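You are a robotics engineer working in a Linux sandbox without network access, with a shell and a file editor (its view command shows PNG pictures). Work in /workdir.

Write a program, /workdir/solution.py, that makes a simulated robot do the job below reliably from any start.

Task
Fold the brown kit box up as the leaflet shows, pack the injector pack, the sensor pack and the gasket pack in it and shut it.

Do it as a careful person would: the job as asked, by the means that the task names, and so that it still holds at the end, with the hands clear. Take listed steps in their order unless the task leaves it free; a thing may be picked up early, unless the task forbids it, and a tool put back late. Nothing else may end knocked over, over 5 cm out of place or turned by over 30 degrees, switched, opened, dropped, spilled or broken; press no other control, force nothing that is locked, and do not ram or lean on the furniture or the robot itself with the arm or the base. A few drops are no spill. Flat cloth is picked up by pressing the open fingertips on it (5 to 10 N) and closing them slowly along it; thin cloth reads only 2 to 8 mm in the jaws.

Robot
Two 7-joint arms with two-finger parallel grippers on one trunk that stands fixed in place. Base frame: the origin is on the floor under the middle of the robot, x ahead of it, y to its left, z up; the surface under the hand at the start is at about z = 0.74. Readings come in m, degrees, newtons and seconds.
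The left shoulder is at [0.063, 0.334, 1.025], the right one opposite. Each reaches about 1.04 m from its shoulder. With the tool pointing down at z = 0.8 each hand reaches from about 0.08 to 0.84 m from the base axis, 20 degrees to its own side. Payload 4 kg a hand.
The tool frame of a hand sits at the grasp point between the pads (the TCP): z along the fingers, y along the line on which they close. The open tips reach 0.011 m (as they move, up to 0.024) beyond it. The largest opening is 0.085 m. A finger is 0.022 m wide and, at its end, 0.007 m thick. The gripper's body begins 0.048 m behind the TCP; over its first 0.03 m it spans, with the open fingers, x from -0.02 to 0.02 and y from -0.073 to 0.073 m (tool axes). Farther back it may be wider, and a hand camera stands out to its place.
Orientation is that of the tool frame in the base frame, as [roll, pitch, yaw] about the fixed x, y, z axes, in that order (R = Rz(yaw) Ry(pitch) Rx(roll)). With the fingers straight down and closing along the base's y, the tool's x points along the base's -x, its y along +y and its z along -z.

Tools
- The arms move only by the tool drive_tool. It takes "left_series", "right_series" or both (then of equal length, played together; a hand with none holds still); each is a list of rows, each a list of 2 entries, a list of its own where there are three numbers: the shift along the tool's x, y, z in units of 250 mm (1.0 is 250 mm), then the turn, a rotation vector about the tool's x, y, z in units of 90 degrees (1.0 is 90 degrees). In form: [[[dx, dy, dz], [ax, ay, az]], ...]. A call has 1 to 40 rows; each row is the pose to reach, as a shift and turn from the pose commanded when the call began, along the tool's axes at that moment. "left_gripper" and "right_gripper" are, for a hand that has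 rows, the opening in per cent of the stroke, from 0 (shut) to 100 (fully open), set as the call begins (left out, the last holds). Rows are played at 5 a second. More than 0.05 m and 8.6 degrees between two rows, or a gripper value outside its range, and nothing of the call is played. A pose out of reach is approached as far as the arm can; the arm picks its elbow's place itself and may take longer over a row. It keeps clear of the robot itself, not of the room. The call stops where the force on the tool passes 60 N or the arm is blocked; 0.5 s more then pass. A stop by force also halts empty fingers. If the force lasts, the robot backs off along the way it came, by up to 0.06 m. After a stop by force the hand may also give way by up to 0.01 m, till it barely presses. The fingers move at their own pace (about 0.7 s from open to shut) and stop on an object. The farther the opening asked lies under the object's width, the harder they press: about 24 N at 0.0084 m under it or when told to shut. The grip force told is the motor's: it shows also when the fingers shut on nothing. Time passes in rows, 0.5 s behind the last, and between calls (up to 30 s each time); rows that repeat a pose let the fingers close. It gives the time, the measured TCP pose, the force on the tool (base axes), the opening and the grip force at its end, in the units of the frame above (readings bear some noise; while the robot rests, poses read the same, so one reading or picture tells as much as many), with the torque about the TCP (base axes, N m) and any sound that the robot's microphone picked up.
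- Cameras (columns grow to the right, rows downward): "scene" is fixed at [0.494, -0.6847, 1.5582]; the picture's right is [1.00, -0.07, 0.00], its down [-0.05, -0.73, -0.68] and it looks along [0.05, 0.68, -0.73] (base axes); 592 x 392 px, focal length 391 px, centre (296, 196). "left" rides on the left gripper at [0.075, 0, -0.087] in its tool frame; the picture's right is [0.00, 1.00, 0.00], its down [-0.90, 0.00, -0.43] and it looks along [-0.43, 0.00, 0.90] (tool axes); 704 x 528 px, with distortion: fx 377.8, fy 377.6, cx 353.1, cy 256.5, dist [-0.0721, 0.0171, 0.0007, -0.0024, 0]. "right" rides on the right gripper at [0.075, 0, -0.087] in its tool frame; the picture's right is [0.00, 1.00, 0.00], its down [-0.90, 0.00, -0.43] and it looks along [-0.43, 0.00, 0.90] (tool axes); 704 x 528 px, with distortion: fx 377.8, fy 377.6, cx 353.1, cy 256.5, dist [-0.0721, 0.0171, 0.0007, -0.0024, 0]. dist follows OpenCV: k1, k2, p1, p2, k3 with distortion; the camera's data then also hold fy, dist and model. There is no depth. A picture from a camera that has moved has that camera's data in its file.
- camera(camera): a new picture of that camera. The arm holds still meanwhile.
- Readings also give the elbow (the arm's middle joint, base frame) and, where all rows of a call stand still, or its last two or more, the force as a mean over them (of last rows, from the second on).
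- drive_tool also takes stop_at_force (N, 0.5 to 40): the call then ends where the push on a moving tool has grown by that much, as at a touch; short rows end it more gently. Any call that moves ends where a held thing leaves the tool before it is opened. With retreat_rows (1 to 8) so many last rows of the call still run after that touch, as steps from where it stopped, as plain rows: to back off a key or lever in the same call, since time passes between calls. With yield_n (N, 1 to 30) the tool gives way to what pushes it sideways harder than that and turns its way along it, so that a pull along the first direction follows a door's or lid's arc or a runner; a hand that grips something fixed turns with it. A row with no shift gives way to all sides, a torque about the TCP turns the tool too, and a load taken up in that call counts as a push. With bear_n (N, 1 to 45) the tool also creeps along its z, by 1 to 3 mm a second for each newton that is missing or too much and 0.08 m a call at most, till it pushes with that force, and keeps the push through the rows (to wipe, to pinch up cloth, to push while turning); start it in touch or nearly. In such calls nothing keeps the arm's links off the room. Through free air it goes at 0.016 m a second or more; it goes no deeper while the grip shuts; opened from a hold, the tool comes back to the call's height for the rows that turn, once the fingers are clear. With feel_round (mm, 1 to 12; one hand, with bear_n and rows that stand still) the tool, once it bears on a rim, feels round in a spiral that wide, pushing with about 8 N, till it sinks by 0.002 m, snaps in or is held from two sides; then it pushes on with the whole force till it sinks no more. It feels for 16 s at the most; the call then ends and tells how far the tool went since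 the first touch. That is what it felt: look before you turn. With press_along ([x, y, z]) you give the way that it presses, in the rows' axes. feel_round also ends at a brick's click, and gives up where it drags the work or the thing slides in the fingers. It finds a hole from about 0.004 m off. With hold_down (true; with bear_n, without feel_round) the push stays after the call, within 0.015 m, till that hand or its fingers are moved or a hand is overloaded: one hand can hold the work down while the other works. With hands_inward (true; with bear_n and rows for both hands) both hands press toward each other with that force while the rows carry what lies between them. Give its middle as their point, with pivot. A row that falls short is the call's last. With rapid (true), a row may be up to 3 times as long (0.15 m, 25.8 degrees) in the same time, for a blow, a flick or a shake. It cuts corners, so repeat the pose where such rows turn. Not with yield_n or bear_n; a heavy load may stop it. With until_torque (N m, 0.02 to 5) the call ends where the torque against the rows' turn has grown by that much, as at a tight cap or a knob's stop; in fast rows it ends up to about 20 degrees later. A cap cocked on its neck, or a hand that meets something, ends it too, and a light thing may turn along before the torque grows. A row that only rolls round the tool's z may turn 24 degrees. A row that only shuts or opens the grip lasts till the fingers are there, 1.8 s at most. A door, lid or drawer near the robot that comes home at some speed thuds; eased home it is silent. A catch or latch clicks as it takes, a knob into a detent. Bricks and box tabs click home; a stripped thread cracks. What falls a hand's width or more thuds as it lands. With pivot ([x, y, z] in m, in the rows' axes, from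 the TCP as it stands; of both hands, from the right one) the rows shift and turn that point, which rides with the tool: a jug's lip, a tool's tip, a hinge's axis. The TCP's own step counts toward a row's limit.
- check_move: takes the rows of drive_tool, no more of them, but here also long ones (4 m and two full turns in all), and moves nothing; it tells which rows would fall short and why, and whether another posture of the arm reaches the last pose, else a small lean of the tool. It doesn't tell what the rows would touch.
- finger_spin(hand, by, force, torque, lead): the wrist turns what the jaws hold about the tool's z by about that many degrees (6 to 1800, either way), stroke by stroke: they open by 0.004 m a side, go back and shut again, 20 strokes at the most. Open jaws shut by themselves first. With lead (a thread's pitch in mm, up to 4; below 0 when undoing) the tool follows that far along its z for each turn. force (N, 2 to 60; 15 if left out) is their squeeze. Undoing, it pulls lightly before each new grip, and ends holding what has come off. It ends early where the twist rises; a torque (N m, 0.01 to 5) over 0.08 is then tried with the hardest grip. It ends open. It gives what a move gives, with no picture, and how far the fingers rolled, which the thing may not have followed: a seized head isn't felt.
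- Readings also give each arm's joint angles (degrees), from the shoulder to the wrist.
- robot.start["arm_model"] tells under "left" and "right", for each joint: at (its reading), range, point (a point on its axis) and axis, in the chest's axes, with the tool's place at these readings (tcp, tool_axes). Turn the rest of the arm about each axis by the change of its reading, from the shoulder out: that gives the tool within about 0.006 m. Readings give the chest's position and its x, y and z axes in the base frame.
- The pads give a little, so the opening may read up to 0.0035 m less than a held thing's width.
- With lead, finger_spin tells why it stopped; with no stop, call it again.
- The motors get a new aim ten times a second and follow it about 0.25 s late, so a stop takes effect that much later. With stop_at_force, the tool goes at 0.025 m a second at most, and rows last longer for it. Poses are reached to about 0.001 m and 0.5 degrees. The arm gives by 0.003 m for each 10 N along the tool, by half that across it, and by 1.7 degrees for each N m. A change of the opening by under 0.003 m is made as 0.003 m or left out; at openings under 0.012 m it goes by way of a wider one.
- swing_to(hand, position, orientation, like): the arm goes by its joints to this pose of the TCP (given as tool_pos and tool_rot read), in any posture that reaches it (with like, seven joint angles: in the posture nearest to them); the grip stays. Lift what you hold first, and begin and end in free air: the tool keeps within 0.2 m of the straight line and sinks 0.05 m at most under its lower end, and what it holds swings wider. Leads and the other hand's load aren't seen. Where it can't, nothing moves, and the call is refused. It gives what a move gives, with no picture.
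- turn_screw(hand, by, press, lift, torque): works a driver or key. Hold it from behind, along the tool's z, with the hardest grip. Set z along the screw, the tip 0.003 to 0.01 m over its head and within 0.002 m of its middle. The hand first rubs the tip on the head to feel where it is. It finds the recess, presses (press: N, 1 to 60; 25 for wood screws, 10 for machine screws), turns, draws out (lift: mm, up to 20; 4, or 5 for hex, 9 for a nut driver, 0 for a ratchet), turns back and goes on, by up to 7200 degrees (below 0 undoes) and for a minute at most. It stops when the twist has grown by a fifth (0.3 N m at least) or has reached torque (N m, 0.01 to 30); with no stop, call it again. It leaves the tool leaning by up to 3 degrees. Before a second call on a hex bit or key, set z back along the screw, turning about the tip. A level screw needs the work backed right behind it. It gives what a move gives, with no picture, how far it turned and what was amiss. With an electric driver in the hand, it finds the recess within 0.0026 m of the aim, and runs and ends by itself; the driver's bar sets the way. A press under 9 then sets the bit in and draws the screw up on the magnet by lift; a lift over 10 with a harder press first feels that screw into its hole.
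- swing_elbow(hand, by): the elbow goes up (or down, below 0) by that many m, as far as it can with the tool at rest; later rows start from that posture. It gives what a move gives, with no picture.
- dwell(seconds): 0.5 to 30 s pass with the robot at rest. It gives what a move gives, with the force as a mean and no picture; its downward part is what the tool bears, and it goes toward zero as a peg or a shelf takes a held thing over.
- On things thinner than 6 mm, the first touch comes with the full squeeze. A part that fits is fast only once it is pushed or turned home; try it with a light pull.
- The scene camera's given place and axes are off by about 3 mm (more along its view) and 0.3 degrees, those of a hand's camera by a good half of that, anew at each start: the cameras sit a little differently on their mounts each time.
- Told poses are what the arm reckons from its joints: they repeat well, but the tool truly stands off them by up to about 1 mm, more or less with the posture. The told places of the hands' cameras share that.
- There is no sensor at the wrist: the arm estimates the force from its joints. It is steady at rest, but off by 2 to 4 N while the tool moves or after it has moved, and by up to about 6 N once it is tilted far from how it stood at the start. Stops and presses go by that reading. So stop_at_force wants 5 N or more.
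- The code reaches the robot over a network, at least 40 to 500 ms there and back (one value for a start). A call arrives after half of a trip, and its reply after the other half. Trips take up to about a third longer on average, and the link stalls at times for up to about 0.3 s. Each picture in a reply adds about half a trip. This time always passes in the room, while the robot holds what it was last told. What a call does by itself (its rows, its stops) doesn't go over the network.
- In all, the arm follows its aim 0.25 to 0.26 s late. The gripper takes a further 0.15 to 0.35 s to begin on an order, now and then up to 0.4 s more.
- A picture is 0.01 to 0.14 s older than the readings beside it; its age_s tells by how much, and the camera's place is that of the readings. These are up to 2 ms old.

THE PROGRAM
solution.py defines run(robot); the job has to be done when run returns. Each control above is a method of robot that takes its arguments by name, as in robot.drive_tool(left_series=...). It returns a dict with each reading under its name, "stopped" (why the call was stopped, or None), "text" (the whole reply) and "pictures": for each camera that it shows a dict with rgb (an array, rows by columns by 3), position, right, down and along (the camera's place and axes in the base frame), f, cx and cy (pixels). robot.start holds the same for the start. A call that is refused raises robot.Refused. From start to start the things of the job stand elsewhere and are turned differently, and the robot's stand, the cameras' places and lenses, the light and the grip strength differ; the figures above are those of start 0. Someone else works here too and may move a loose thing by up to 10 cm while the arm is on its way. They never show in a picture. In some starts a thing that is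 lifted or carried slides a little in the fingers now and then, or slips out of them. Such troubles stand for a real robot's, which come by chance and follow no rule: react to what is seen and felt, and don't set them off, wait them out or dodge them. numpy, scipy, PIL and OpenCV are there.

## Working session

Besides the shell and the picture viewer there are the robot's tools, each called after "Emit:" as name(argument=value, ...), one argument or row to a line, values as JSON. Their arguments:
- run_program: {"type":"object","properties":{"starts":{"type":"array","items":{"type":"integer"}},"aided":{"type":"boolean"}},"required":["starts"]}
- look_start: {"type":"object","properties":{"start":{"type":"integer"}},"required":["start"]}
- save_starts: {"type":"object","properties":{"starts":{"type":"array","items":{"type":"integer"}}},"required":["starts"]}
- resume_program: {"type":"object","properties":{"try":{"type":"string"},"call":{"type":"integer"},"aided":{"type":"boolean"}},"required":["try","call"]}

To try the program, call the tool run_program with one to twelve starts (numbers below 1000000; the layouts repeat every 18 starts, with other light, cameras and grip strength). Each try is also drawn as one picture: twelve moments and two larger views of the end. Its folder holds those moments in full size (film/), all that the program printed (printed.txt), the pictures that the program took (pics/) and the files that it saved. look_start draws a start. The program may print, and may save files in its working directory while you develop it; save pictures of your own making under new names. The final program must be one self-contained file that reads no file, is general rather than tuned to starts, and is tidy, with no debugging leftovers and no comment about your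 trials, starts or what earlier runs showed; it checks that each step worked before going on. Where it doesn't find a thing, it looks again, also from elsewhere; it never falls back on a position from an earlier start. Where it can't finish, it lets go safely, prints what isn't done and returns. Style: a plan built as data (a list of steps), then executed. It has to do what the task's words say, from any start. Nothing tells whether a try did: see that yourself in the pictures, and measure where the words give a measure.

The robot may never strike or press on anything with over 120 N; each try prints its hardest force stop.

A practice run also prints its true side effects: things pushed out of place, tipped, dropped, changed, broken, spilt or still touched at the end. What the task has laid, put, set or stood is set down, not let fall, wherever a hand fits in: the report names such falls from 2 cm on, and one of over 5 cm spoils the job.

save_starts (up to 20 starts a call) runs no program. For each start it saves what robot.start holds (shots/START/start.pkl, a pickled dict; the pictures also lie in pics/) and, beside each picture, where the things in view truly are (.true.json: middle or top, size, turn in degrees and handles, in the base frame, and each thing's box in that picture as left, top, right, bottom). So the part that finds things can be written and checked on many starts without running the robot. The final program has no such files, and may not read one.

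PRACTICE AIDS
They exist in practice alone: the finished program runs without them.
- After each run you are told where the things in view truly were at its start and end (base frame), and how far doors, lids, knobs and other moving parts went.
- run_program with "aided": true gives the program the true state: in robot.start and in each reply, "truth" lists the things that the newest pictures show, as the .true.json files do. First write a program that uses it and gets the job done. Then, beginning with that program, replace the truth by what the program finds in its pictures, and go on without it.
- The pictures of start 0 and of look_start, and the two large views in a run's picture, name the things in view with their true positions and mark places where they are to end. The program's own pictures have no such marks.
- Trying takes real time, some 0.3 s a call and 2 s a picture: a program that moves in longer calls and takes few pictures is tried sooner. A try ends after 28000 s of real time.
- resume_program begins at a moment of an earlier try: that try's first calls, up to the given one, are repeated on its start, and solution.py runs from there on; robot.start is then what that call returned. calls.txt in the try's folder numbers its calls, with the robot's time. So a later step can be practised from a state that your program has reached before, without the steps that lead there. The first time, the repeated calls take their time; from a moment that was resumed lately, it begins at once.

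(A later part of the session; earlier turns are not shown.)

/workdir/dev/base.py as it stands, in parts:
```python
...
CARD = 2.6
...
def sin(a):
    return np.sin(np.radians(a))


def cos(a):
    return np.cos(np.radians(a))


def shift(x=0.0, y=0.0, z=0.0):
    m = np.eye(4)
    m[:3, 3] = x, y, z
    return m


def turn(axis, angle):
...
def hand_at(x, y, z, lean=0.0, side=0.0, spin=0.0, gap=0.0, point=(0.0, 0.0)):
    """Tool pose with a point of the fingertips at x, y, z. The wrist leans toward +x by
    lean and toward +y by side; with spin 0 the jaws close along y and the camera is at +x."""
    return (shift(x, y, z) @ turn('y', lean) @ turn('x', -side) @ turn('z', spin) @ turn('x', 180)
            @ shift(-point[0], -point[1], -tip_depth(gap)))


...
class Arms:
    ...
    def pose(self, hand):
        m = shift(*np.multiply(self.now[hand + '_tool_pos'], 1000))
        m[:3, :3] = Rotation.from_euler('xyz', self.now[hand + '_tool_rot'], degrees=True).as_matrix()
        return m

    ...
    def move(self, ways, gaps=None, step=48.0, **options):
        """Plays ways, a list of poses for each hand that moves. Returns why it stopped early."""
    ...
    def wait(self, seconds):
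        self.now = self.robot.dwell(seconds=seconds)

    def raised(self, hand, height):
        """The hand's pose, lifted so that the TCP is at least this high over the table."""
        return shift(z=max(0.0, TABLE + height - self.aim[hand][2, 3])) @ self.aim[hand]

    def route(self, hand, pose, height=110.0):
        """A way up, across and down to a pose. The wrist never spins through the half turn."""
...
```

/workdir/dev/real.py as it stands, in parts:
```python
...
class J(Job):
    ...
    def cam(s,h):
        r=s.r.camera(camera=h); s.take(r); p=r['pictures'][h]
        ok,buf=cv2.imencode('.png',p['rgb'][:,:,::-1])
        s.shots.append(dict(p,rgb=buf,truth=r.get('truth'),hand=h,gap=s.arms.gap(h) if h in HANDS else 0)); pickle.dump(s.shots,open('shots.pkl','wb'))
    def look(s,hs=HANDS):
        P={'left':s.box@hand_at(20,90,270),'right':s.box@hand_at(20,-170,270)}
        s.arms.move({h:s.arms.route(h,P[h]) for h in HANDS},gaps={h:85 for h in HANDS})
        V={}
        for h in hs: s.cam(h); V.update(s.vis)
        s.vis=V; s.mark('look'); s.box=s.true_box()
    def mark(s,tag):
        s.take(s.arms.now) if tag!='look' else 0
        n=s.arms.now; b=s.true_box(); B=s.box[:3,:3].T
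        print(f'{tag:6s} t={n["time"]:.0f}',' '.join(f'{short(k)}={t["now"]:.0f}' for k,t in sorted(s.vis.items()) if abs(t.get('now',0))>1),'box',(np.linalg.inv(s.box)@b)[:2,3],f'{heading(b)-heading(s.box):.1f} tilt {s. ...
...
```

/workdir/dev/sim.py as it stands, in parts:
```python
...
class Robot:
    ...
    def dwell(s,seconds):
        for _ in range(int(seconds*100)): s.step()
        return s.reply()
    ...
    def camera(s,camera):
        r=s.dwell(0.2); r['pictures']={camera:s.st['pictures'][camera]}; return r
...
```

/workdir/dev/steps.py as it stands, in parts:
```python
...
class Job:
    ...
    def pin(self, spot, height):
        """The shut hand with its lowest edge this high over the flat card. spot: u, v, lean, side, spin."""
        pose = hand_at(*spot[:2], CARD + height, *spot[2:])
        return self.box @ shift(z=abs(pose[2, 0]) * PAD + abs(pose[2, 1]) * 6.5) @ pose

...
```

```bash
cd /workdir; cat dev/real.py dev/seq.py dev/h.py; tail -40 solution.py
```

```text
import pickle
np.set_printoptions(precision=1,suppress=True,linewidth=200)
short=lambda k:''.join(w[0] for w in k.split()).upper()
PIV={'lid flap':(0,-303),'lid':(0,-139.7),'back wall':(0,-86.5),'front wall':(0,86.5)}
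class J(Job):
    def __init__(s,r,edge=None):
        super().__init__(r); s.r=r; s.edge=edge; s.T={}; s.take(r.start); s.arms.note=s.note; s.n=0; s.shots=[]
        s.box=s.true_box()
    def take(s,r):
        s.vis={t['name'].replace('brown kit box','').strip():t for t in r.get('truth',[])}; s.T.update(s.vis)
    def note(s):
        r=s.arms.now; s.take(r)
        for l in r['text'].split('\n'):
            if l.strip() and not any(k in l for k in ('mean force','time:','_tool_','_wrist_','_moment','_finger_','_joint a','_elbow','chest','joints allow')): print('  !',l[:230])
    def true_box(s):
        t=s.T['']; c=np.array(t['centre'])*1000; yaw=(t['yaw']%360)-180
        if 'left side' in s.vis and 'right side' in s.vis:
            d=np.subtract(s.vis['left side']['pivot'],s.vis['right side']['pivot']); y2=np.degrees(np.arctan2(d[1],d[0]))
            yaw=np.clip(y2,yaw-.5,yaw+.5)
        return flat(c[0],c[1],yaw)
    def cam(s,h):
        r=s.r.camera(camera=h); s.take(r); p=r['pictures'][h]
        ok,buf=cv2.imencode('.png',p['rgb'][:,:,::-1])
        s.shots.append(dict(p,rgb=buf,truth=r.get('truth'),hand=h,gap=s.arms.gap(h) if h in HANDS else 0)); pickle.dump(s.shots,open('shots.pkl','wb'))
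    def look(s,hs=HANDS):
        P={'left':s.box@hand_at(20,90,270),'right':s.box@hand_at(20,-170,270)}
        s.arms.move({h:s.arms.route(h,P[h]) for h in HANDS},gaps={h:85 for h in HANDS})
        V={}
        for h in hs: s.cam(h); V.update(s.vis)
        s.vis=V; s.mark('look'); s.box=s.true_box()
    def mark(s,tag):
        s.take(s.arms.now) if tag!='look' else 0
        n=s.arms.now; b=s.true_box(); B=s.box[:3,:3].T
        print(f'{tag:6s} t={n["time"]:.0f}',' '.join(f'{short(k)}={t["now"]:.0f}' for k,t in sorted(s.vis.items()) if abs(t.get('now',0))>1),'box',(np.linalg.inv(s.box)@b)[:2,3],f'{heading(b)-heading(s.box):.1f} tilt {s.T[""]["tilt"]}',*[f'{h[0]}{np.round(B@n[h+"_wrist_force"]).astype(int)}' for h in HANDS if tag not in('look','left')])
    def home(s):
        for h,y in(('left',330),('right',-250)):
            p=hand_at(520,y,1000)
            s.arms.now=s.r.swing_to(hand=h,position=list(p[:3,3]/1000),orientation=list(Rotation.from_matrix(p[:3,:3]).as_euler('xyz',degrees=True)),like=[0,30,0,85,0,70,0])
            s.arms.aim[h]=s.arms.pose(h); print(h,s.arms.now[h+'_joint angles'],s.arms.now['time'])
SEQ=[
 lambda j: j.slide(48,120),
 lambda j: j.crease('left',(101.5,35),0,53,149,5,(0,-45),side=30,spin=0,seesaw=True,firm=3),
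 lambda j: j.crease('right',(96.5,-245),0,45.8,168,3,(0,-180),side=-30,spin=0,seesaw=True,lean=(22,8),depth=(17,8)),
 lambda j: j.slide(120,150),
 lambda j: j.crease('right',(-101.5,-30),180,53,151,5,(-20,45,10,30),side=20,firm=3,press=11),
 lambda j: j.crease('right',(-96.5,-225),180,45.8,170,3,(10,-175,10,30),side=0,lean=(22,8),depth=(17,8)),
 lambda j: j.ears({'left':-1,'right':1}),
 lambda j: j.ears({'left':1,'right':-1}),
 lambda j: j.slide(55,70),
 lambda j: j.crease('right',(j.edge_in_box(-340)-19,-303),-90,47,174,6,(10,-185,0,30,90),lean=(40,18),depth=(14,8),across=60,spin=90),
 lambda j: j.crease('left',(j.edge_in_box(200)-22,142.7),90,54.5,138,3,(0,105,0,-30,-90),lean=(40,30),depth=(14,11),across=-50,press=13,spin=-90),
 lambda j: j.slide(150,80),
 lambda j: j.lift('left',(57.5,4.5),73,27,70,0.5,(10,-40,0,-20,-90)),
 lambda j: j.roll(front=40),
 lambda j: j.lift('right',(216.5,0),95,22,42,1,(10,30,0,20,90)),
 lambda j: j.close(22,90),
 lambda j: j.close(48),
]
"""harness for the replica"""
import sys,time,pickle; sys.path.insert(0,'/workdir/dev')
import sim, numpy as np
np.set_printoptions(precision=1,suppress=True,linewidth=200)
G={}
exec(open('/workdir/dev/base.py').read()+open('/workdir/dev/steps.py').read(),G)
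globals().update({k:v for k,v in G.items() if not k.startswith('__')})
short=lambda k:''.join(w[0] for w in k.split()).upper()
class J(Job):
    film=False; view={}; quiet=False
    def __init__(s,r):
        super().__init__(r); s.r=r; s.edge=r.xe; s.look()
        s.arms.note=lambda: (print('   !',s.arms.now['text']) if s.arms.now['text'] else None)
    def look(s,noise=None):
        b=s.r.d.body('base'); R=b.xmat.reshape(3,3); n=np.random.randn(3)*[1,1,.3]*(getattr(s,'noise',0))
        s.box=flat(b.xpos[0]*1000+n[0],b.xpos[1]*1000+n[1],np.degrees(np.arctan2(R[1,0],R[0,0]))+n[2])
    def mark(s,tag):
        r=s.r; b=r.d.body('base'); R=b.xmat.reshape(3,3)
        if not s.quiet: print(f'{tag:8s} t={r.d.time:.0f}',' '.join(f'{short(k)}={a:.0f}' for k,a in r.angles().items() if abs(a)>1),'box',(np.linalg.inv(s.box)@np.r_[b.xpos*1000,1])[:3],f'{np.degrees(np.arctan2(R[1,0],R[0,0]))-heading(s.box):.1f}','F',r.cforce('left'),r.cforce('right'),f'max {r.maxf:.0f} d {r.mind:.0f}',r.odd or '')
        r.maxf=0; r.mind=1e9; r.odd=set()
        if s.film: r.shot(tag,**s.view)
def fresh(**kw):
    r=sim.Robot(**kw)
    for h,y,q in(('left',330,[0,30,0,85,0,70,0]),('right',-250,[0,30,0,85,0,70,0])):
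        p=hand_at(520,y,1000); r.q[h]=r.arm[h].ik(p[:3,3],p[:3,:3],q,it=200)[0]; r.cmd[h]=(p[:3,3],p[:3,:3]); a=r.ha[h]
        r.d.qpos[a:a+7]=r.m.qpos_spring[a:a+7]=np.r_[p[:3,3]/1000,sim.quat(p[:3,:3])]
    r.restore(r.state()); return r
def setang(r,**kw):
    N={short(k):k for k in sim.PAN}
    for k,a in kw.items():
        i=r.names.index(N[k]); r.d.qpos[r.qa[i]]=np.radians(a); r.th0[i]=max(0,a-8); r.ths[i]=a+1.3; r.thmax[i]=(a+2)/0.6
    r.tick(); sim.mujoco.mj_forward(r.m,r.d)
        ok,buf=cv2.imencode('.png',p['rgb'][:,:,::-1])
        s.shots.append(dict(p,rgb=buf,truth=r.get('truth'),hand=h,gap=s.arms.gap(h) if h in HANDS else 0)); pickle.dump(s.shots,open('shots.pkl','wb'))
    def look(s,hs=HANDS):
        P={'left':s.box@hand_at(20,90,270),'right':s.box@hand_at(20,-170,270)}
        s.arms.move({h:s.arms.route(h,P[h]) for h in HANDS},gaps={h:85 for h in HANDS})
        V={}
        for h in hs: s.cam(h); V.update(s.vis)
        s.vis=V; s.mark('look'); s.box=s.true_box()
    def mark(s,tag):
        s.take(s.arms.now) if tag!='look' else 0
        n=s.arms.now; b=s.true_box(); B=s.box[:3,:3].T
        print(f'{tag:6s} t={n["time"]:.0f}',' '.join(f'{short(k)}={t["now"]:.0f}' for k,t in sorted(s.vis.items()) if abs(t.get('now',0))>1),'box',(np.linalg.inv(s.box)@b)[:2,3],f'{heading(b)-heading(s.box):.1f} tilt {s.T[""]["tilt"]}',*[f'{h[0]}{np.round(B@n[h+"_wrist_force"]).astype(int)}' for h in HANDS if tag not in('look','left')])
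    def home(s):
        for h,y in(('left',330),('right',-250)):
            p=hand_at(520,y,1000)
            s.arms.now=s.r.swing_to(hand=h,position=list(p[:3,3]/1000),orientation=list(Rotation.from_matrix(p[:3,:3]).as_euler('xyz',degrees=True)),like=[0,30,0,85,0,70,0])
            s.arms.aim[h]=s.arms.pose(h); print(h,s.arms.now[h+'_joint angles'],s.arms.now['time'])
SEQ=[
 lambda j: j.slide(48,120),
 lambda j: j.crease('left',(101.5,35),0,53,149,5,(0,-45),side=30,spin=0,seesaw=True,firm=3),
 lambda j: j.crease('right',(96.5,-245),0,45.8,168,3,(0,-180),side=-30,spin=0,seesaw=True,lean=(22,8),depth=(17,8)),
 lambda j: j.slide(120,150),
 lambda j: j.crease('right',(-101.5,-30),180,53,151,5,(-20,45,10,30),side=20,firm=3,press=11),
 lambda j: j.crease('right',(-96.5,-225),180,45.8,170,3,(10,-175,10,30),side=0,lean=(22,8),depth=(17,8)),
 lambda j: j.ears({'left':-1,'right':1}),
 lambda j: j.ears({'left':1,'right':-1}),
 lambda j: j.slide(55,70),
 lambda j: j.crease('right',(j.edge_in_box(-340)-19,-303),-90,47,174,6,(10,-185,0,30,90),lean=(40,18),depth=(14,8),across=60,spin=90),
 lambda j: j.crease('left',(j.edge_in_box(200)-22,142.7),90,54.5,138,3,(0,105,0,-30,-90),lean=(40,30),depth=(14,11),across=-50,press=13,spin=-90),
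 lambda j: j.slide(150,80),
 lambda j: j.lift('left',(57.5,4.5),73,27,70,0.5,(10,-40,0,-20,-90)),
 lambda j: j.roll(front=40),
 lambda j: j.lift('right',(216.5,0),95,22,42,1,(10,30,0,20,90)),
 lambda j: j.close(22,90),
 lambda j: j.close(48),
]
def run(robot):
    robot.start['truth']=robot.camera(camera='right')['truth']
    j=J(robot,352)
    j.roll(front=48); j.look()
```

```bash
cd /workdir; ls -la runs/021_start10 runs/021_start10/film runs/021_start10/pics | head -60; cat runs/021_start10/calls.txt | tail -30; ls start0/pics
```

```text
runs/021_start10:
total 2352
drwxr-xr-x  4 agent agent    4096 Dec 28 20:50 .
drwxr-xr-x 22 agent agent    4096 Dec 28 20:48 ..
-rw-r--r--  1 agent agent    2962 Jan  1  1970 calls.txt
drwxr-xr-x  2 agent agent    4096 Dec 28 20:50 film
-rw-r--r--  1 agent agent 1439618 Jan  1  1970 film.png
drwxr-xr-x  2 agent agent    4096 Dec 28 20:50 pics
-rw-r--r--  1 agent agent    3048 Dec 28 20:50 printed.txt
-rw-r--r--  1 agent agent  915366 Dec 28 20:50 shots.pkl
-rw-r--r--  1 agent agent   22527 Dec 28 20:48 solution.py

runs/021_start10/film:
total 3472
drwxr-xr-x 2 agent agent   4096 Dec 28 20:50 .
drwxr-xr-x 4 agent agent   4096 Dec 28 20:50 ..
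-rw-r--r-- 1 agent agent 336365 Jan  1  1970 00_226s.png
-rw-r--r-- 1 agent agent 282813 Jan  1  1970 01_239s.png
-rw-r--r-- 1 agent agent 282813 Jan  1  1970 02_239s.png
-rw-r--r-- 1 agent agent 285920 Jan  1  1970 03_253s.png
-rw-r--r-- 1 agent agent 285349 Jan  1  1970 04_267s.png
-rw-r--r-- 1 agent agent 284604 Jan  1  1970 05_282s.png
-rw-r--r-- 1 agent agent 284604 Jan  1  1970 06_282s.png
-rw-r--r-- 1 agent agent 285340 Jan  1  1970 07_298s.png
-rw-r--r-- 1 agent agent 285427 Jan  1  1970 08_314s.png
-rw-r--r-- 1 agent agent 285223 Jan  1  1970 09_332s.png
-rw-r--r-- 1 agent agent 285223 Jan  1  1970 10_332s.png
-rw-r--r-- 1 agent agent 339810 Jan  1  1970 11_340s.png

runs/021_start10/pics:
total 1336
drwxr-xr-x 2 agent agent   4096 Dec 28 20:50 .
drwxr-xr-x 4 agent agent   4096 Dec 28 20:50 ..
-rw-r--r-- 1 agent agent    280 Jan  1  1970 153_right.json
-rw-r--r-- 1 agent agent 458797 Jan  1  1970 153_right.png
-rw-r--r-- 1 agent agent    281 Jan  1  1970 179_left.json
-rw-r--r-- 1 agent agent 422067 Jan  1  1970 179_left.png
-rw-r--r-- 1 agent agent    279 Jan  1  1970 180_right.json
-rw-r--r-- 1 agent agent 456072 Jan  1  1970 180_right.png
114 278.5 s drive_tool
115 280.0 s drive_tool
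116 280.8 s drive_tool
117 281.9 s drive_tool
118 286.1 s drive_tool
119 286.2 s camera
120 291.5 s drive_tool
121 292.9 s drive_tool
122 294.1 s drive_tool
123 295.8 s drive_tool
124 297.6 s drive_tool
125 299.1 s drive_tool
126 300.1 s drive_tool
127 301.3 s drive_tool
128 304.9 s dwell
129 306.6 s drive_tool
130 307.8 s drive_tool
131 308.9 s drive_tool
132 310.8 s drive_tool
133 312.0 s drive_tool
134 313.2 s drive_tool
135 314.4 s drive_tool
136 326.6 s finger_spin
137 332.1 s drive_tool
138 333.2 s drive_tool
139 334.1 s drive_tool
140 335.0 s drive_tool
141 339.4 s drive_tool
142 339.5 s camera
143 339.7 s camera
000_left.json
000_left.png
000_right.json
000_right.png
000_scene.json
000_scene.png
```

View /workdir/start0/pics/000_scene.png

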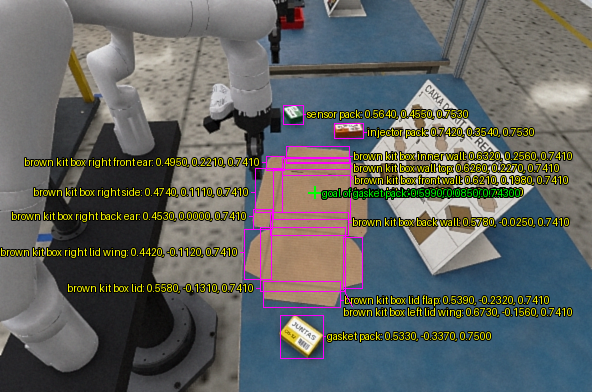

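View /workdir/runs/021_start10/film/07_298s.png

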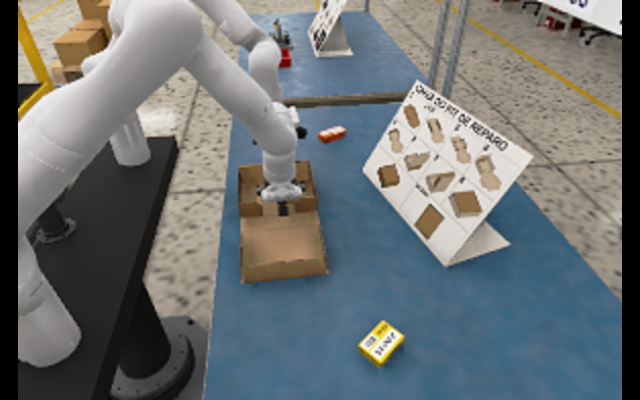

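View /workdir/runs/021_start10/pics/180_right.png

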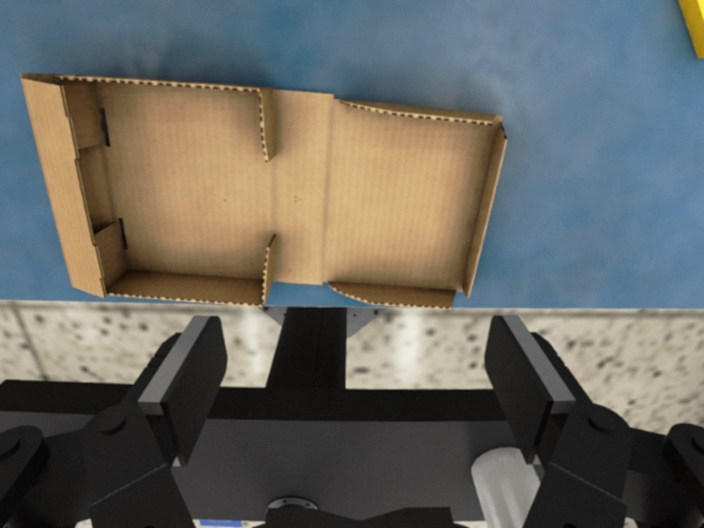

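```bash
cd /workdir; cat > /tmp/run.py <<'EOF'
def run(robot):
    robot.start['truth']=robot.camera(camera='right')['truth']
    j=J(robot,352); arms=j.arms; self=j
    gap=34; reach=30; front=48
    spot = (10, -45, 0, -25, -90)
    def jaws(front, inner, lean, out=0.0):
        v = 86.5 + 55 * cos(front) + (reach * cos(front + inner) + (4 + out) * sin(front + inner))
        z = 1.3 + 55 * sin(front) + (reach * sin(front + inner) - (4 + out) * cos(front + inner))
        return self.box @ hand_at(0, v, z, side=lean, gap=gap, point=(0, gap / 2))
    def backed(z, lean, opening, v=87.0):
        return self.box @ hand_at(0, v, z, side=lean, gap=opening, point=(0, -opening / 2))
    def show(tag):
        self.mark(tag); p=np.linalg.inv(self.box)@arms.pose('left'); print('   gap', arms.gap('left'), 'grip', arms.now['left_finger_force'], 'tcp', p[:3,3], 'aim',(np.linalg.inv(self.box)@arms.aim['left'])[:3,3], arms.now['left_moment']); self.cam('left')
    arms.move({'right': arms.route('right', self.pin(spot, 12)) + [self.pin(spot, z) for z in (2, -4, -9)],
               'left': arms.route('left', jaws(front - 6, 65, 40, 10), 140)}, gaps={'left': gap, 'right': 0})
    show('set')
    for aa in (np.linspace(front - 6, 64, 4), (72, 80, 86)):
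        arms.move({'left': [jaws(a, np.interp(a, (40, 86), (70, 85)), 40) for a in aa]})
        show('raise')
    for way in ([(38, 36), (35, 28)],[ (32, 20)], [(28, 13)], [(24, 6), (20, 0)]):
        arms.move({'left': [backed(*w, gap) for w in way]})
        show('roll')
    arms.move({'left': [backed(20, 0, 24)] * 3}, gaps={'left': 0}); show('squeeze')
EOF
cat dev/base.py dev/steps.py dev/real.py dev/seq.py /tmp/run.py > solution.py
```

```text
(no output)
```

Emit:
resume_program(
  try="020_start10",
  call=118,
  aided=true,
)

```text
start 10: the program ran to its end; ended at 301 s after 17 calls; force stops 0; side effects: kit box is still touched; kit box inner is still touched; kit box front is still touched; picture: runs/022_start10/film.png
truly, at the start (base frame, m): brown kit box middle [0.569, 0.06, 0.741], turned -177.0 degrees; injector pack middle [0.703, 0.377, 0.753], turned 29.0 degrees; brown kit box inside top [0.569, 0.058, 0.743], turned -177.0 degrees; sensor pack middle [0.554, 0.41, 0.753], turned -2.0 degrees; gasket pack middle [0.678, -0.412, 0.75], turned -141.0 degrees; brown kit box inner wall middle [0.56, 0.232, 0.741], turned to -0.0 degrees (shut 90.0, open 0.0); brown kit box wall top middle [0.562, 0.203, 0.741], turned to -0.0 degrees (shut 90.0, open 0.0); brown kit box front wall middle [0.563, 0.173, 0.741], turned to -0.0 degrees (shut 90.0, open 0.0); brown kit box right front ear middle [0.435, 0.166, 0.741], turned to -0.0 degrees (shut 90.0, open 0.0); brown kit box right lid wing middle [0.462, -0.17, 0.741], turned to 0.0 degrees (shut 90.0, open 0.0); brown kit box right back ear middle [0.446, -0.059, 0.741], turned to 0.0 degrees (shut 90.0, open 0.0); brown kit box left front ear middle [0.691, 0.179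, 0.741], turned to -0.0 degrees (shut 90.0, open 0.0); brown kit box lid middle [0.58, -0.161, 0.741], turned to 0.0 degrees (shut 90.0, open 0.0); brown kit box back wall middle [0.574, -0.053, 0.741], turned to -0.0 degrees (shut 90.0, open 0.0); brown kit box lid flap middle [0.585, -0.264, 0.741], turned to 0.0 degrees (shut 90.0, open 0.0); brown kit box right side middle [0.441, 0.054, 0.741], turned to 0.0 degrees (shut 90.0, open 0.0)
truly, at the end (base frame, m): brown kit box middle [0.501, 0.079, 0.741], turned -179.0 degrees; injector pack middle [0.703, 0.377, 0.753], turned 29.0 degrees; brown kit box inside top [0.502, 0.077, 0.743], turned -179.0 degrees; gasket pack middle [0.678, -0.412, 0.75], turned -141.0 degrees; brown kit box wall top middle [0.5, 0.162, 0.794], turned to 97.0 degrees (shut 90.0, open 0.0); brown kit box front wall middle [0.5, 0.166, 0.768], turned to 90.5 degrees (shut 90.0, open 0.0); brown kit box inner wall middle [0.5, 0.148, 0.77], turned to 59.3 degrees (shut 90.0, open 0.0); brown kit box back wall middle [0.504, -0.034, 0.741], turned to 0.0 degrees (shut 90.0, open 0.0); brown kit box left back ear middle [0.575, -0.004, 0.768], turned to 87.0 degrees (shut 90.0, open 0.0); brown kit box right back ear middle [0.431, -0.007, 0.768], turned to 86.8 degrees (shut 90.0, open 0.0); brown kit box left side middle [0.603, 0.081, 0.768], turned to 90.3 degrees (shut 90.0, open 0.0); brown kit box right side middle [0.4, 0.077, 0.768], turned to 90.3 degrees (shut 90.0, open 0.0); brown kit box lid middle [0.506, -0.142, 0.742], turned to -0.0 degrees (shut 90.0, open 0.0); brown kit box left lid wing middle [0.601, -0.143, 0.762], turned to 96.1 degrees (shut 90.0, open 0.0); brown kit box right lid wing middle [0.411, -0.148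, 0.762], turned to 93.4 degrees (shut 90.0, open 0.0); brown kit box lid flap middle [0.508, -0.219, 0.763], turned to 101.9 degrees (shut 90.0, open 0.0)
truly, parts that move: brown kit box inner wall turns from 90 (shut) to 0 (open) degrees: -0 at the start, -0 to 59.3 on the way, 59.3 at the end; brown kit box wall top turns from 90 (shut) to 0 (open) degrees: -0 at the start, -0 to 97 on the way, 97 at the end; brown kit box front wall turns from 90 (shut) to 0 (open) degrees: -0 at the start, -0 to 90.6 on the way, 90.5 at the end; brown kit box right front ear turns from 90 (shut) to 0 (open) degrees: -0 at the start, -0 to 92.9 on the way, 92 at the end; brown kit box right lid wing turns from 90 (shut) to 0 (open) degrees: 0 at the start, 0 to 93.4 on the way, 93.4 at the end; brown kit box right back ear turns from 90 (shut) to 0 (open) degrees: 0 at the start, 0 to 86.8 on the way, 86.8 at the end; brown kit box left front ear turns from 90 (shut) to 0 (open) degrees: -0 at the start, -0 to 92.5 on the way, 92 at the end; brown kit box lid turns from 90 (shut) to 0 (open) degrees: 0 at the start, 0 to 0 on the way, -0 at the end
set    t=292 FW=51 IW=32 LBE=87 LFE=88 LS=90 RBE=87 RFE=87 RS=90 WT=71 box [0. 0.] 0.1 tilt 0 l[0 2 0] r[-4 -3 17]
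   gap 34.4 grip 0.1 tcp [ -0.6 160.4  78.1] aim [  0.  159.6  77.4] [-0.37, -0.05, 0.05]
raise  t=293 FW=51 IW=32 LBE=87 LFE=88 LS=90 RBE=87 RFE=87 RS=90 WT=71 box [0. 0.] 0.4 tilt 0 l[ 1  2 -1] r[-4 -3 17]
   gap 34.4 grip 0.0 tcp [  0.1 117.4  79.1] aim [  0.  117.2  78.9] [-0.44, 0.29, 0.0]
raise  t=295 FW=87 IW=29 LBE=87 LFE=89 LS=90 RBE=87 RFE=90 RS=90 WT=79 box [0. 0.] 0.4 tilt 0 l[0 3 4] r[-3 -3 16]
   gap 37.199999999999996 grip 0.4 tcp [ 0.4 90.6 73.3] aim [ 0.  89.  71.3] [-0.1, 0.21, 0.04]
roll   t=296 FW=90 IW=29 LBE=87 LFE=90 LS=90 RBE=87 RFE=90 RS=90 WT=77 box [0. 0.] 0.4 tilt 0 l[-2  3  2] r[-3 -3 17]
   gap 38.0 grip 0.6 tcp [ 0.5 84.4 65.2] aim [ 0.  82.7 63.1] [-0.3, -0.13, 0.15]
roll   t=297 FW=90 IW=33 LBE=87 LFE=90 LS=90 RBE=87 RFE=90 RS=90 WT=84 box [0. 0.] 0.4 tilt 0 l[-2  8  5] r[-4 -3 16]
   gap 39.6 grip 3.7 tcp [ 0.4 82.9 62.5] aim [-0.  78.8 59.2] [-0.3, 0.05, 0.16]
roll   t=298 FW=91 IW=39 LBE=87 LFE=92 LS=90 RBE=87 RFE=93 RS=90 WT=93 box [ 1. -0.] 0.1 tilt 0 l[-1 12  8] r[-3 -3 16]
   gap 40.800000000000004 grip 6.9 tcp [ 0.8 82.2 58.5] aim [-0.  75.6 54. ] [-0.09, 0.24, 0.16]
roll   t=300 FW=91 IW=58 LBE=87 LFE=92 LS=90 RBE=87 RFE=92 RS=90 WT=96 box [ 1. -2.] 0.1 tilt 0 l[-1 15 12] r[-3 -7 16]
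   gap 48.4 grip 11.0 tcp [ 1.8 79.8 48.1] aim [ 0.  70.  42.8] [-0.2, -0.02, 0.22]
squeeze t=301 FW=90 IW=59 LBE=87 LFE=92 LS=90 RBE=87 RFE=92 RS=90 WT=97 box [ 1. -2.] 0.1 tilt 0 l[-1  9  7] r[-3 -7 16]
   gap 47.199999999999996 grip 11.0 tcp [ 1.9 80.7 47.4] aim [ 0.  75.  43.5] [-0.21, -0.03, 0.25]
```

```bash
cd /workdir/runs/022_start10/pics; ls; python3 -c "
import cv2,glob,numpy as np
f=sorted(glob.glob('*_left.png'))
im=[cv2.imread(x) for x in f]
print(f)
im=[im[i] for i in (2,5,6,7)]
g=np.vstack([np.hstack(im[:2]),np.hstack(im[2:4])])
g=(255*(g/255)**0.7).astype(np.uint8)
cv2.imwrite('/tmp/v.png',g)"
```

```text
154_right.json
154_right.png
156_left.json
156_left.png
158_left.json
158_left.png
160_left.json
160_left.png
162_left.json
162_left.png
165_left.json
165_left.png
167_left.json
167_left.png
169_left.json
169_left.png
171_left.json
171_left.png
['156_left.png', '158_left.png', '160_left.png', '162_left.png', '165_left.png', '167_left.png', '169_left.png', '171_left.png']
```

View /tmp/v.png

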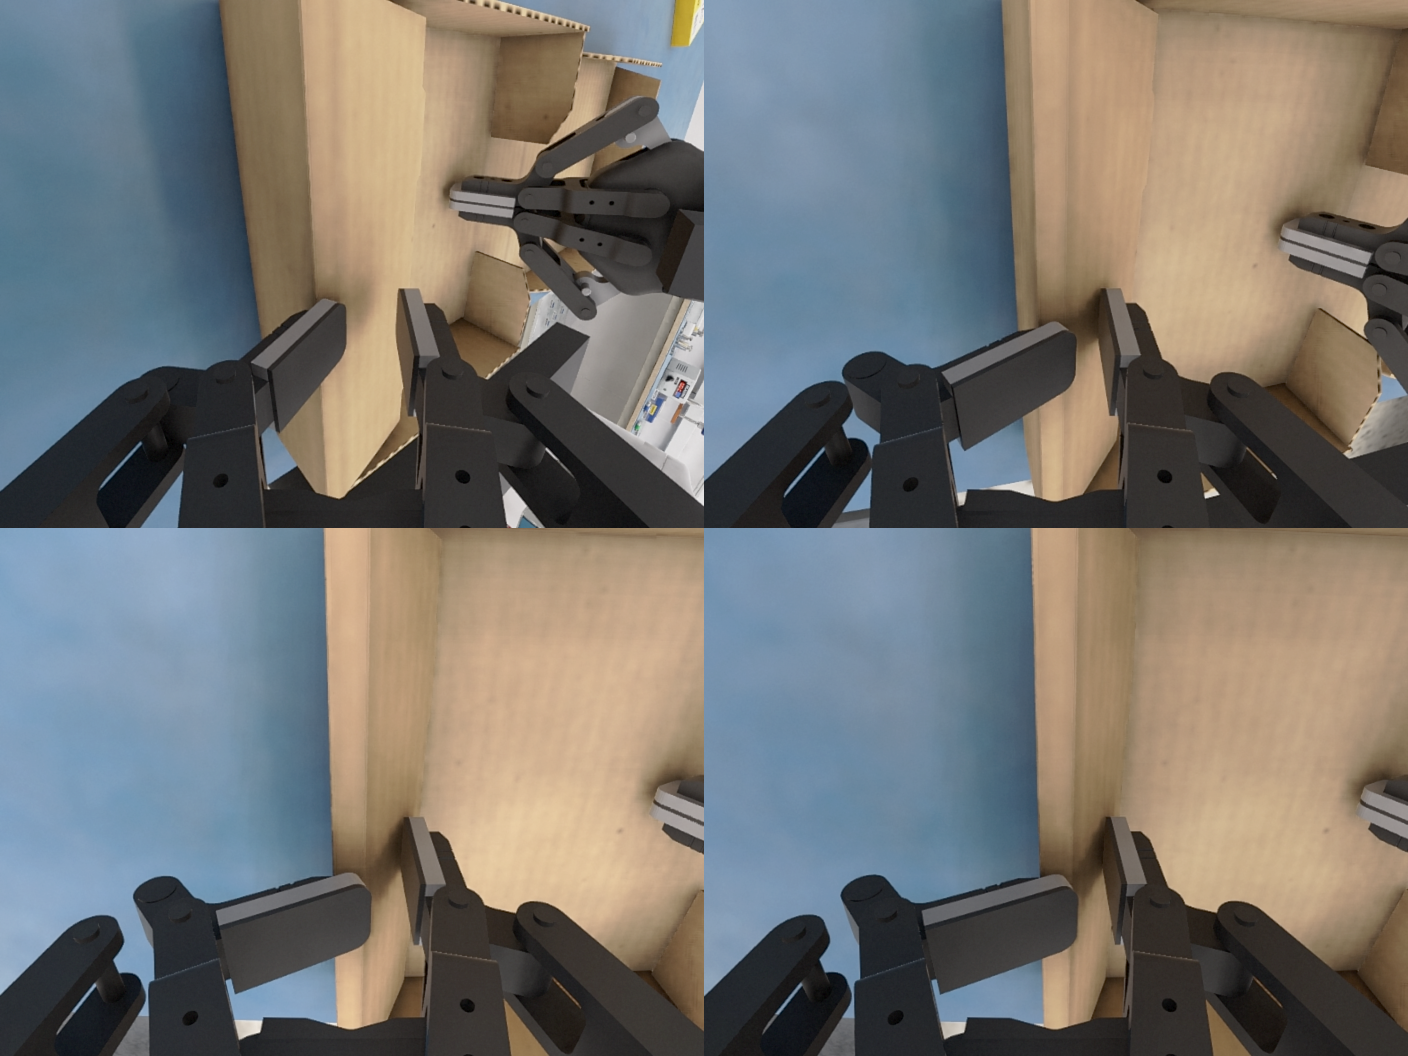

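```bash
cd /workdir; cat > /tmp/run.py <<'EOF'
def run(robot):
    robot.start['truth']=robot.camera(camera='right')['truth']
    j=J(robot,352); arms=j.arms; self=j
    spot = (10, -45, 0, -25, -90)
    def astride(front, height, gap, off):
        return self.box @ shift(0, 86.5, CARD/2) @ turn('x', front-90) @ hand_at(0, CARD/2+off, height-CARD/2, gap=gap, point=(0,-gap/2))
    def show(tag,pic=False):
        self.mark(tag); p=np.linalg.inv(self.box)@arms.pose('left'); print('   gap %.1f'%arms.gap('left'), 'grip', arms.now['left_finger_force'], 'tcp', p[:3,3], 'aim',(np.linalg.inv(self.box)@arms.aim['left'])[:3,3], arms.now['left_moment'])
        if pic: self.cam('left')
    arms.move({'right': arms.route('right', self.pin(spot, 12)) + [self.pin(spot, z) for z in (2, -4, -9)],
               'left': arms.route('left', astride(48,75,48,7), 140)+[astride(48,48,48,7)]}, gaps={'left': 48, 'right': 0})
    show('set',1)
    arms.move({'left':[astride(a,np.interp(a,(48,90),(46,40)),48,np.interp(a,(48,90),(6,3))) for a in np.linspace(48,90,8)]}); show('raise',1)
    arms.move({'left':[astride(90,z,48,2) for z in (35,30)]}); show('down')
    arms.move({'left':[astride(90,z,36,1) for z in (29,28,26,23)]},gaps={'left':36}); show('36')
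    arms.move({'left':[astride(90,z,26,1) for z in (22,21,18,14)]},gaps={'left':26}); show('26',1)
    arms.move({'left':[astride(90,z,20,0) for z in (13,12,10,10)]},gaps={'left':20}); show('20')
    arms.move({'left':[astride(90,z,14,0) for z in (10,10,10,10)]},gaps={'left':0}); show('0',1)
    arms.move({'left':[astride(90,z,9,0) for z in (10,10,10,10)]}); show('0')
    arms.wait(2); show('wait',1)
EOF
cat dev/base.py dev/steps.py dev/real.py dev/seq.py /tmp/run.py > solution.py
```

```text
(no output)
```

Emit:
resume_program(
  try="020_start10",
  call=118,
  aided=true,
)

```text
start 10: the program ran to its end; ended at 308 s after 16 calls; force stops 0; side effects: kit box is still touched; kit box front is still touched; kit box inner is still touched; picture: runs/023_start10/film.png
truly, at the start (base frame, m): brown kit box middle [0.569, 0.06, 0.741], turned -177.0 degrees; injector pack middle [0.703, 0.377, 0.753], turned 29.0 degrees; brown kit box inside top [0.569, 0.058, 0.743], turned -177.0 degrees; sensor pack middle [0.554, 0.41, 0.753], turned -2.0 degrees; gasket pack middle [0.678, -0.412, 0.75], turned -141.0 degrees; brown kit box inner wall middle [0.56, 0.232, 0.741], turned to -0.0 degrees (shut 90.0, open 0.0); brown kit box wall top middle [0.562, 0.203, 0.741], turned to -0.0 degrees (shut 90.0, open 0.0); brown kit box front wall middle [0.563, 0.173, 0.741], turned to -0.0 degrees (shut 90.0, open 0.0); brown kit box right front ear middle [0.435, 0.166, 0.741], turned to -0.0 degrees (shut 90.0, open 0.0); brown kit box right lid wing middle [0.462, -0.17, 0.741], turned to 0.0 degrees (shut 90.0, open 0.0); brown kit box right back ear middle [0.446, -0.059, 0.741], turned to 0.0 degrees (shut 90.0, open 0.0); brown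 kit box left front ear middle [0.691, 0.179, 0.741], turned to -0.0 degrees (shut 90.0, open 0.0); brown kit box lid middle [0.58, -0.161, 0.741], turned to 0.0 degrees (shut 90.0, open 0.0); brown kit box back wall middle [0.574, -0.053, 0.741], turned to -0.0 degrees (shut 90.0, open 0.0); brown kit box lid flap middle [0.585, -0.264, 0.741], turned to 0.0 degrees (shut 90.0, open 0.0); brown kit box right side middle [0.441, 0.054, 0.741], turned to 0.0 degrees (shut 90.0, open 0.0)
truly, at the end (base frame, m): brown kit box middle [0.501, 0.08, 0.741], turned -179.0 degrees; injector pack middle [0.703, 0.377, 0.753], turned 29.0 degrees; brown kit box inside top [0.501, 0.079, 0.743], turned -179.0 degrees; gasket pack middle [0.678, -0.412, 0.75], turned -141.0 degrees; brown kit box inner wall middle [0.5, 0.16, 0.771], turned to 109.7 degrees (shut 90.0, open 0.0); brown kit box front wall middle [0.5, 0.167, 0.768], turned to 90.0 degrees (shut 90.0, open 0.0); brown kit box wall top middle [0.5, 0.163, 0.796], turned to 70.5 degrees (shut 90.0, open 0.0); brown kit box back wall middle [0.502, -0.033, 0.742], turned to 0.0 degrees (shut 90.0, open 0.0); brown kit box left back ear middle [0.574, -0.004, 0.768], turned to 87.0 degrees (shut 90.0, open 0.0); brown kit box right back ear middle [0.43, -0.005, 0.767], turned to 86.9 degrees (shut 90.0, open 0.0); brown kit box left side middle [0.602, 0.082, 0.768], turned to 90.0 degrees (shut 90.0, open 0.0); brown kit box right side middle [0.4, 0.079, 0.768], turned to 91.2 degrees (shut 90.0, open 0.0); brown kit box lid middle [0.504, -0.141, 0.742], turned to -0.0 degrees (shut 90.0, open 0.0); brown kit box left lid wing middle [0.599, -0.143, 0.762], turned to 96.1 degrees (shut 90.0, open 0.0); brown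 kit box right lid wing middle [0.408, -0.146, 0.762], turned to 93.4 degrees (shut 90.0, open 0.0); brown kit box lid flap middle [0.505, -0.218, 0.763], turned to 101.8 degrees (shut 90.0, open 0.0)
truly, parts that move: brown kit box inner wall turns from 90 (shut) to 0 (open) degrees: -0 at the start, -0 to 113.8 on the way, 109.7 at the end; brown kit box wall top turns from 90 (shut) to 0 (open) degrees: -0 at the start, -0 to 71 on the way, 70.5 at the end; brown kit box front wall turns from 90 (shut) to 0 (open) degrees: -0 at the start, -0 to 90.8 on the way, 90 at the end; brown kit box right front ear turns from 90 (shut) to 0 (open) degrees: -0 at the start, -0 to 110.4 on the way, 89.6 at the end; brown kit box right lid wing turns from 90 (shut) to 0 (open) degrees: 0 at the start, 0 to 93.4 on the way, 93.4 at the end; brown kit box right back ear turns from 90 (shut) to 0 (open) degrees: 0 at the start, 0 to 86.9 on the way, 86.9 at the end; brown kit box left front ear turns from 90 (shut) to 0 (open) degrees: -0 at the start, -0 to 97.7 on the way, 89.6 at the end; brown kit box lid turns from 90 (shut) to 0 (open) degrees: 0 at the start, 0 to 0 on the way, -0 at the end
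set    t=292 FW=51 IW=32 LBE=87 LFE=88 LS=90 RBE=87 RFE=87 RS=90 WT=71 box [0. 0.] 0.4 tilt 0 l[-1  3  0] r[-4 -2 17]
   gap 48.4 grip 0.1 tcp [  0.1 120.7  62.7] aim [  0.  120.1  62. ] [-0.43, -0.06, 0.08]
raise  t=295 FW=83 IW=52 LBE=87 LFE=89 LS=90 RBE=87 RFE=109 RS=92 WT=61 box [ 1. -0.] 0.1 tilt 0 l[-1  7  8] r[-3 -3 17]
   gap 50.4 grip 6.3 tcp [ 0.5 69.4 66.3] aim [ 0.  66.8 60.9] [-0.45, 0.33, 0.21]
down   t=296 FW=86 IW=61 LBE=87 LFE=89 LS=90 RBE=87 RFE=110 RS=92 WT=53 box [ 1. -0.] 0.1 tilt 0 l[-6  6 20] r[-3 -3 16]
   gap 52.4 grip 13.1 tcp [ 0.5 65.8 63. ] aim [-0.  65.8 50.9] [-0.59, 0.14, 0.16]
36     t=298 FW=89 IW=89 LBE=87 LFE=90 LS=90 RBE=87 RFE=109 RS=92 WT=29 box [ 1. -0.] 0.1 tilt 0 l[-8  0 29] r[-2 -3 17]
   gap 43.2 grip 22.6 tcp [ 0.6 67.4 62.4] aim [-0.  70.8 45.5] [-0.48, 0.05, 0.15]
26     t=299 FW=90 IW=107 LBE=87 LFE=90 LS=90 RBE=87 RFE=105 RS=92 WT=16 box [ 1. -0.] 0.1 tilt 0 l[-11  -3  39] r[-2 -3 17]
   gap 40.0 grip 24.8 tcp [ 0.9 68.4 58.9] aim [ 0.  75.8 37.4] [-0.7, 0.25, 0.13]
20     t=302 FW=91 IW=114 LBE=87 LFE=98 LS=90 RBE=87 RFE=101 RS=92 WT=16 box [ 1. -0.] 0.1 tilt 0 l[-8 -5 36] r[-2 -3 16]
   gap 37.2 grip 22.8 tcp [ 0.6 69.6 54.8] aim [-0.  77.8 33.7] [-0.72, 0.33, 0.07]
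  ! stopped in row 4 (left hand): the held thing left the tool; the commanded pose is now the measured one
0      t=304 FW=90 IW=110 LBE=87 LFE=90 LS=90 RBE=87 RFE=90 RS=91 WT=70 box [ 1. -2.] 0.1 tilt 0 l[-1  2  0] r[0 0 2]
   gap 9.2 grip 27.9 tcp [ 0.4 81.  35. ] aim [-0.  80.8 33.9] [0.05, -0.17, 0.18]
0      t=305 FW=90 IW=110 LBE=87 LFE=90 LS=90 RBE=87 RFE=90 RS=91 WT=70 box [ 1. -1.] -0.2 tilt 0 l[-1 -2  2] r[0 1 2]
   gap 9.2 grip 28.2 tcp [ 0.7 81.8 34.9] aim [-0.  83.3 33.9] [-0.04, -0.1, 0.03]
wait   t=308 FW=90 IW=110 LBE=87 LFE=90 LS=90 RBE=87 RFE=90 RS=91 WT=70 box [ 1. -1.] -0.2 tilt 0 l[-1 -1  1] r[0 1 2]
   gap 9.2 grip 27.9 tcp [ 0.8 82.2 34.9] aim [-0.  83.3 33.9] [-0.03, -0.12, 0.03]
```

```bash
cd /workdir; cat > dev/grid.py <<'EOF'
import cv2,glob,numpy as np,sys
f=sorted(glob.glob(f'/workdir/runs/{sys.argv[1]}*/pics/*_{sys.argv[2]}.png'))
print([x.split('/')[-1] for x in f])
if len(sys.argv)>3: f=[f[int(i)] for i in sys.argv[3:]]
im=[cv2.resize(cv2.imread(x),(704,528)) for x in f]
if len(im)%2 and len(im)>1: im.append(im[0]*0)
g=im[0] if len(im)==1 else np.vstack([np.hstack(im[i:i+2]) for i in range(0,len(im),2)])
cv2.imwrite('/tmp/v.png',(255*(g/255)**0.8).astype(np.uint8))
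EOF
python3 dev/grid.py 023 left 1 2 3 4; cat runs/023_start10/calls.txt | tail -18
```

```text
['156_left.png', '158_left.png', '163_left.png', '167_left.png', '170_left.png']
117 281.9 s drive_tool
118 286.1 s drive_tool
119 286.2 s camera
120 291.5 s drive_tool
121 291.6 s camera
122 294.7 s drive_tool
123 294.8 s camera
124 296.4 s drive_tool
125 297.8 s drive_tool
126 299.4 s drive_tool
127 299.5 s camera
128 301.5 s drive_tool
129 303.0 s drive_tool
130 303.8 s drive_tool
131 303.9 s camera
132 305.4 s drive_tool
133 307.9 s dwell
134 308.0 s camera
```

View /tmp/v.png

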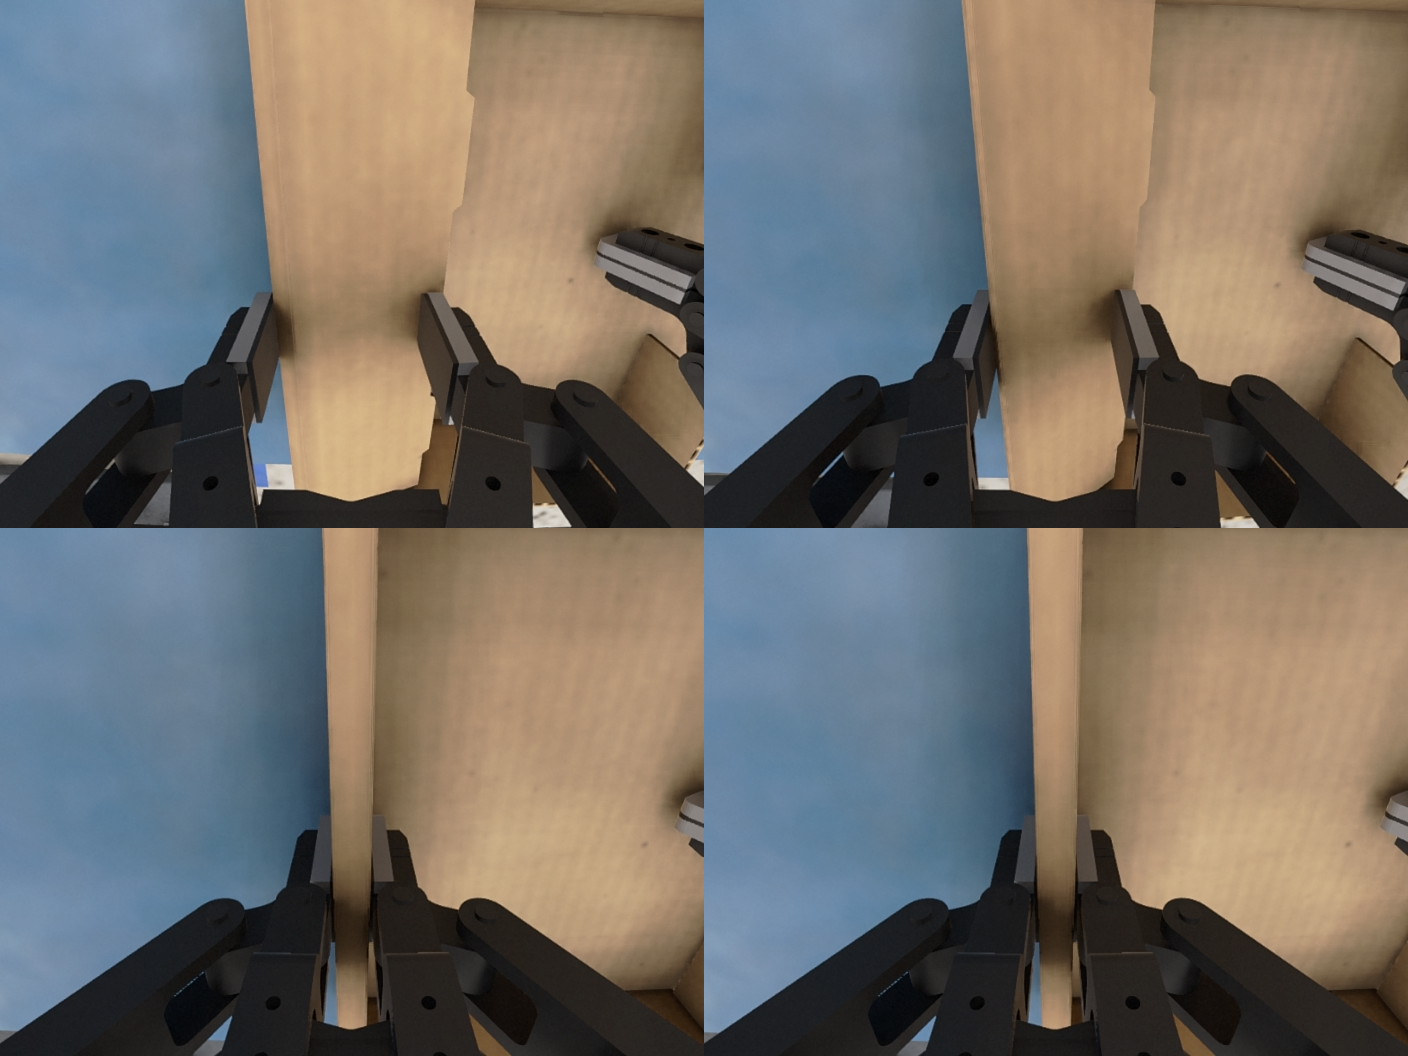

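```bash
cd /workdir; cat > /tmp/run.py <<'EOF'
def run(robot):
    print(robot.start.keys())
    robot.start.update(robot.dwell(seconds=0.5))
    robot.start['truth']=robot.camera(camera='left')['truth']
    j=J(robot,352); arms=j.arms; self=j
    def show(tag,pic=False):
        self.mark(tag); p=np.linalg.inv(self.box)@arms.pose('left'); print('   gap %.1f'%arms.gap('left'), 'grip', arms.now['left_finger_force'], 'tcp', p[:3,3], 'aim',(np.linalg.inv(self.box)@arms.aim['left'])[:3,3], arms.now['left_moment'])
        if pic: self.cam('left')
    arms.move({'left':[arms.aim['left']]*4},gaps={'left':24}); show('open',1)
    arms.move({'left':[arms.raised('left',100)],'right':[arms.raised('right',130)]}); show('up')
    arms.wait(3); show('wait')
    top=lambda z: self.box@hand_at(0,83.4,z,spin=90)
    arms.move({'left':[top(70),top(60)]},gaps={'left':0}); show('over')
    for z in (55,52,48,44,40):
        arms.move({'left':[top(z)]*2}); show('press')
    arms.move({'left':[top(70)]}); show('up')
    arms.wait(3); show('wait')
    j.look()
EOF
cat dev/base.py dev/steps.py dev/real.py dev/seq.py /tmp/run.py > solution.py
```

```text
(no output)
```

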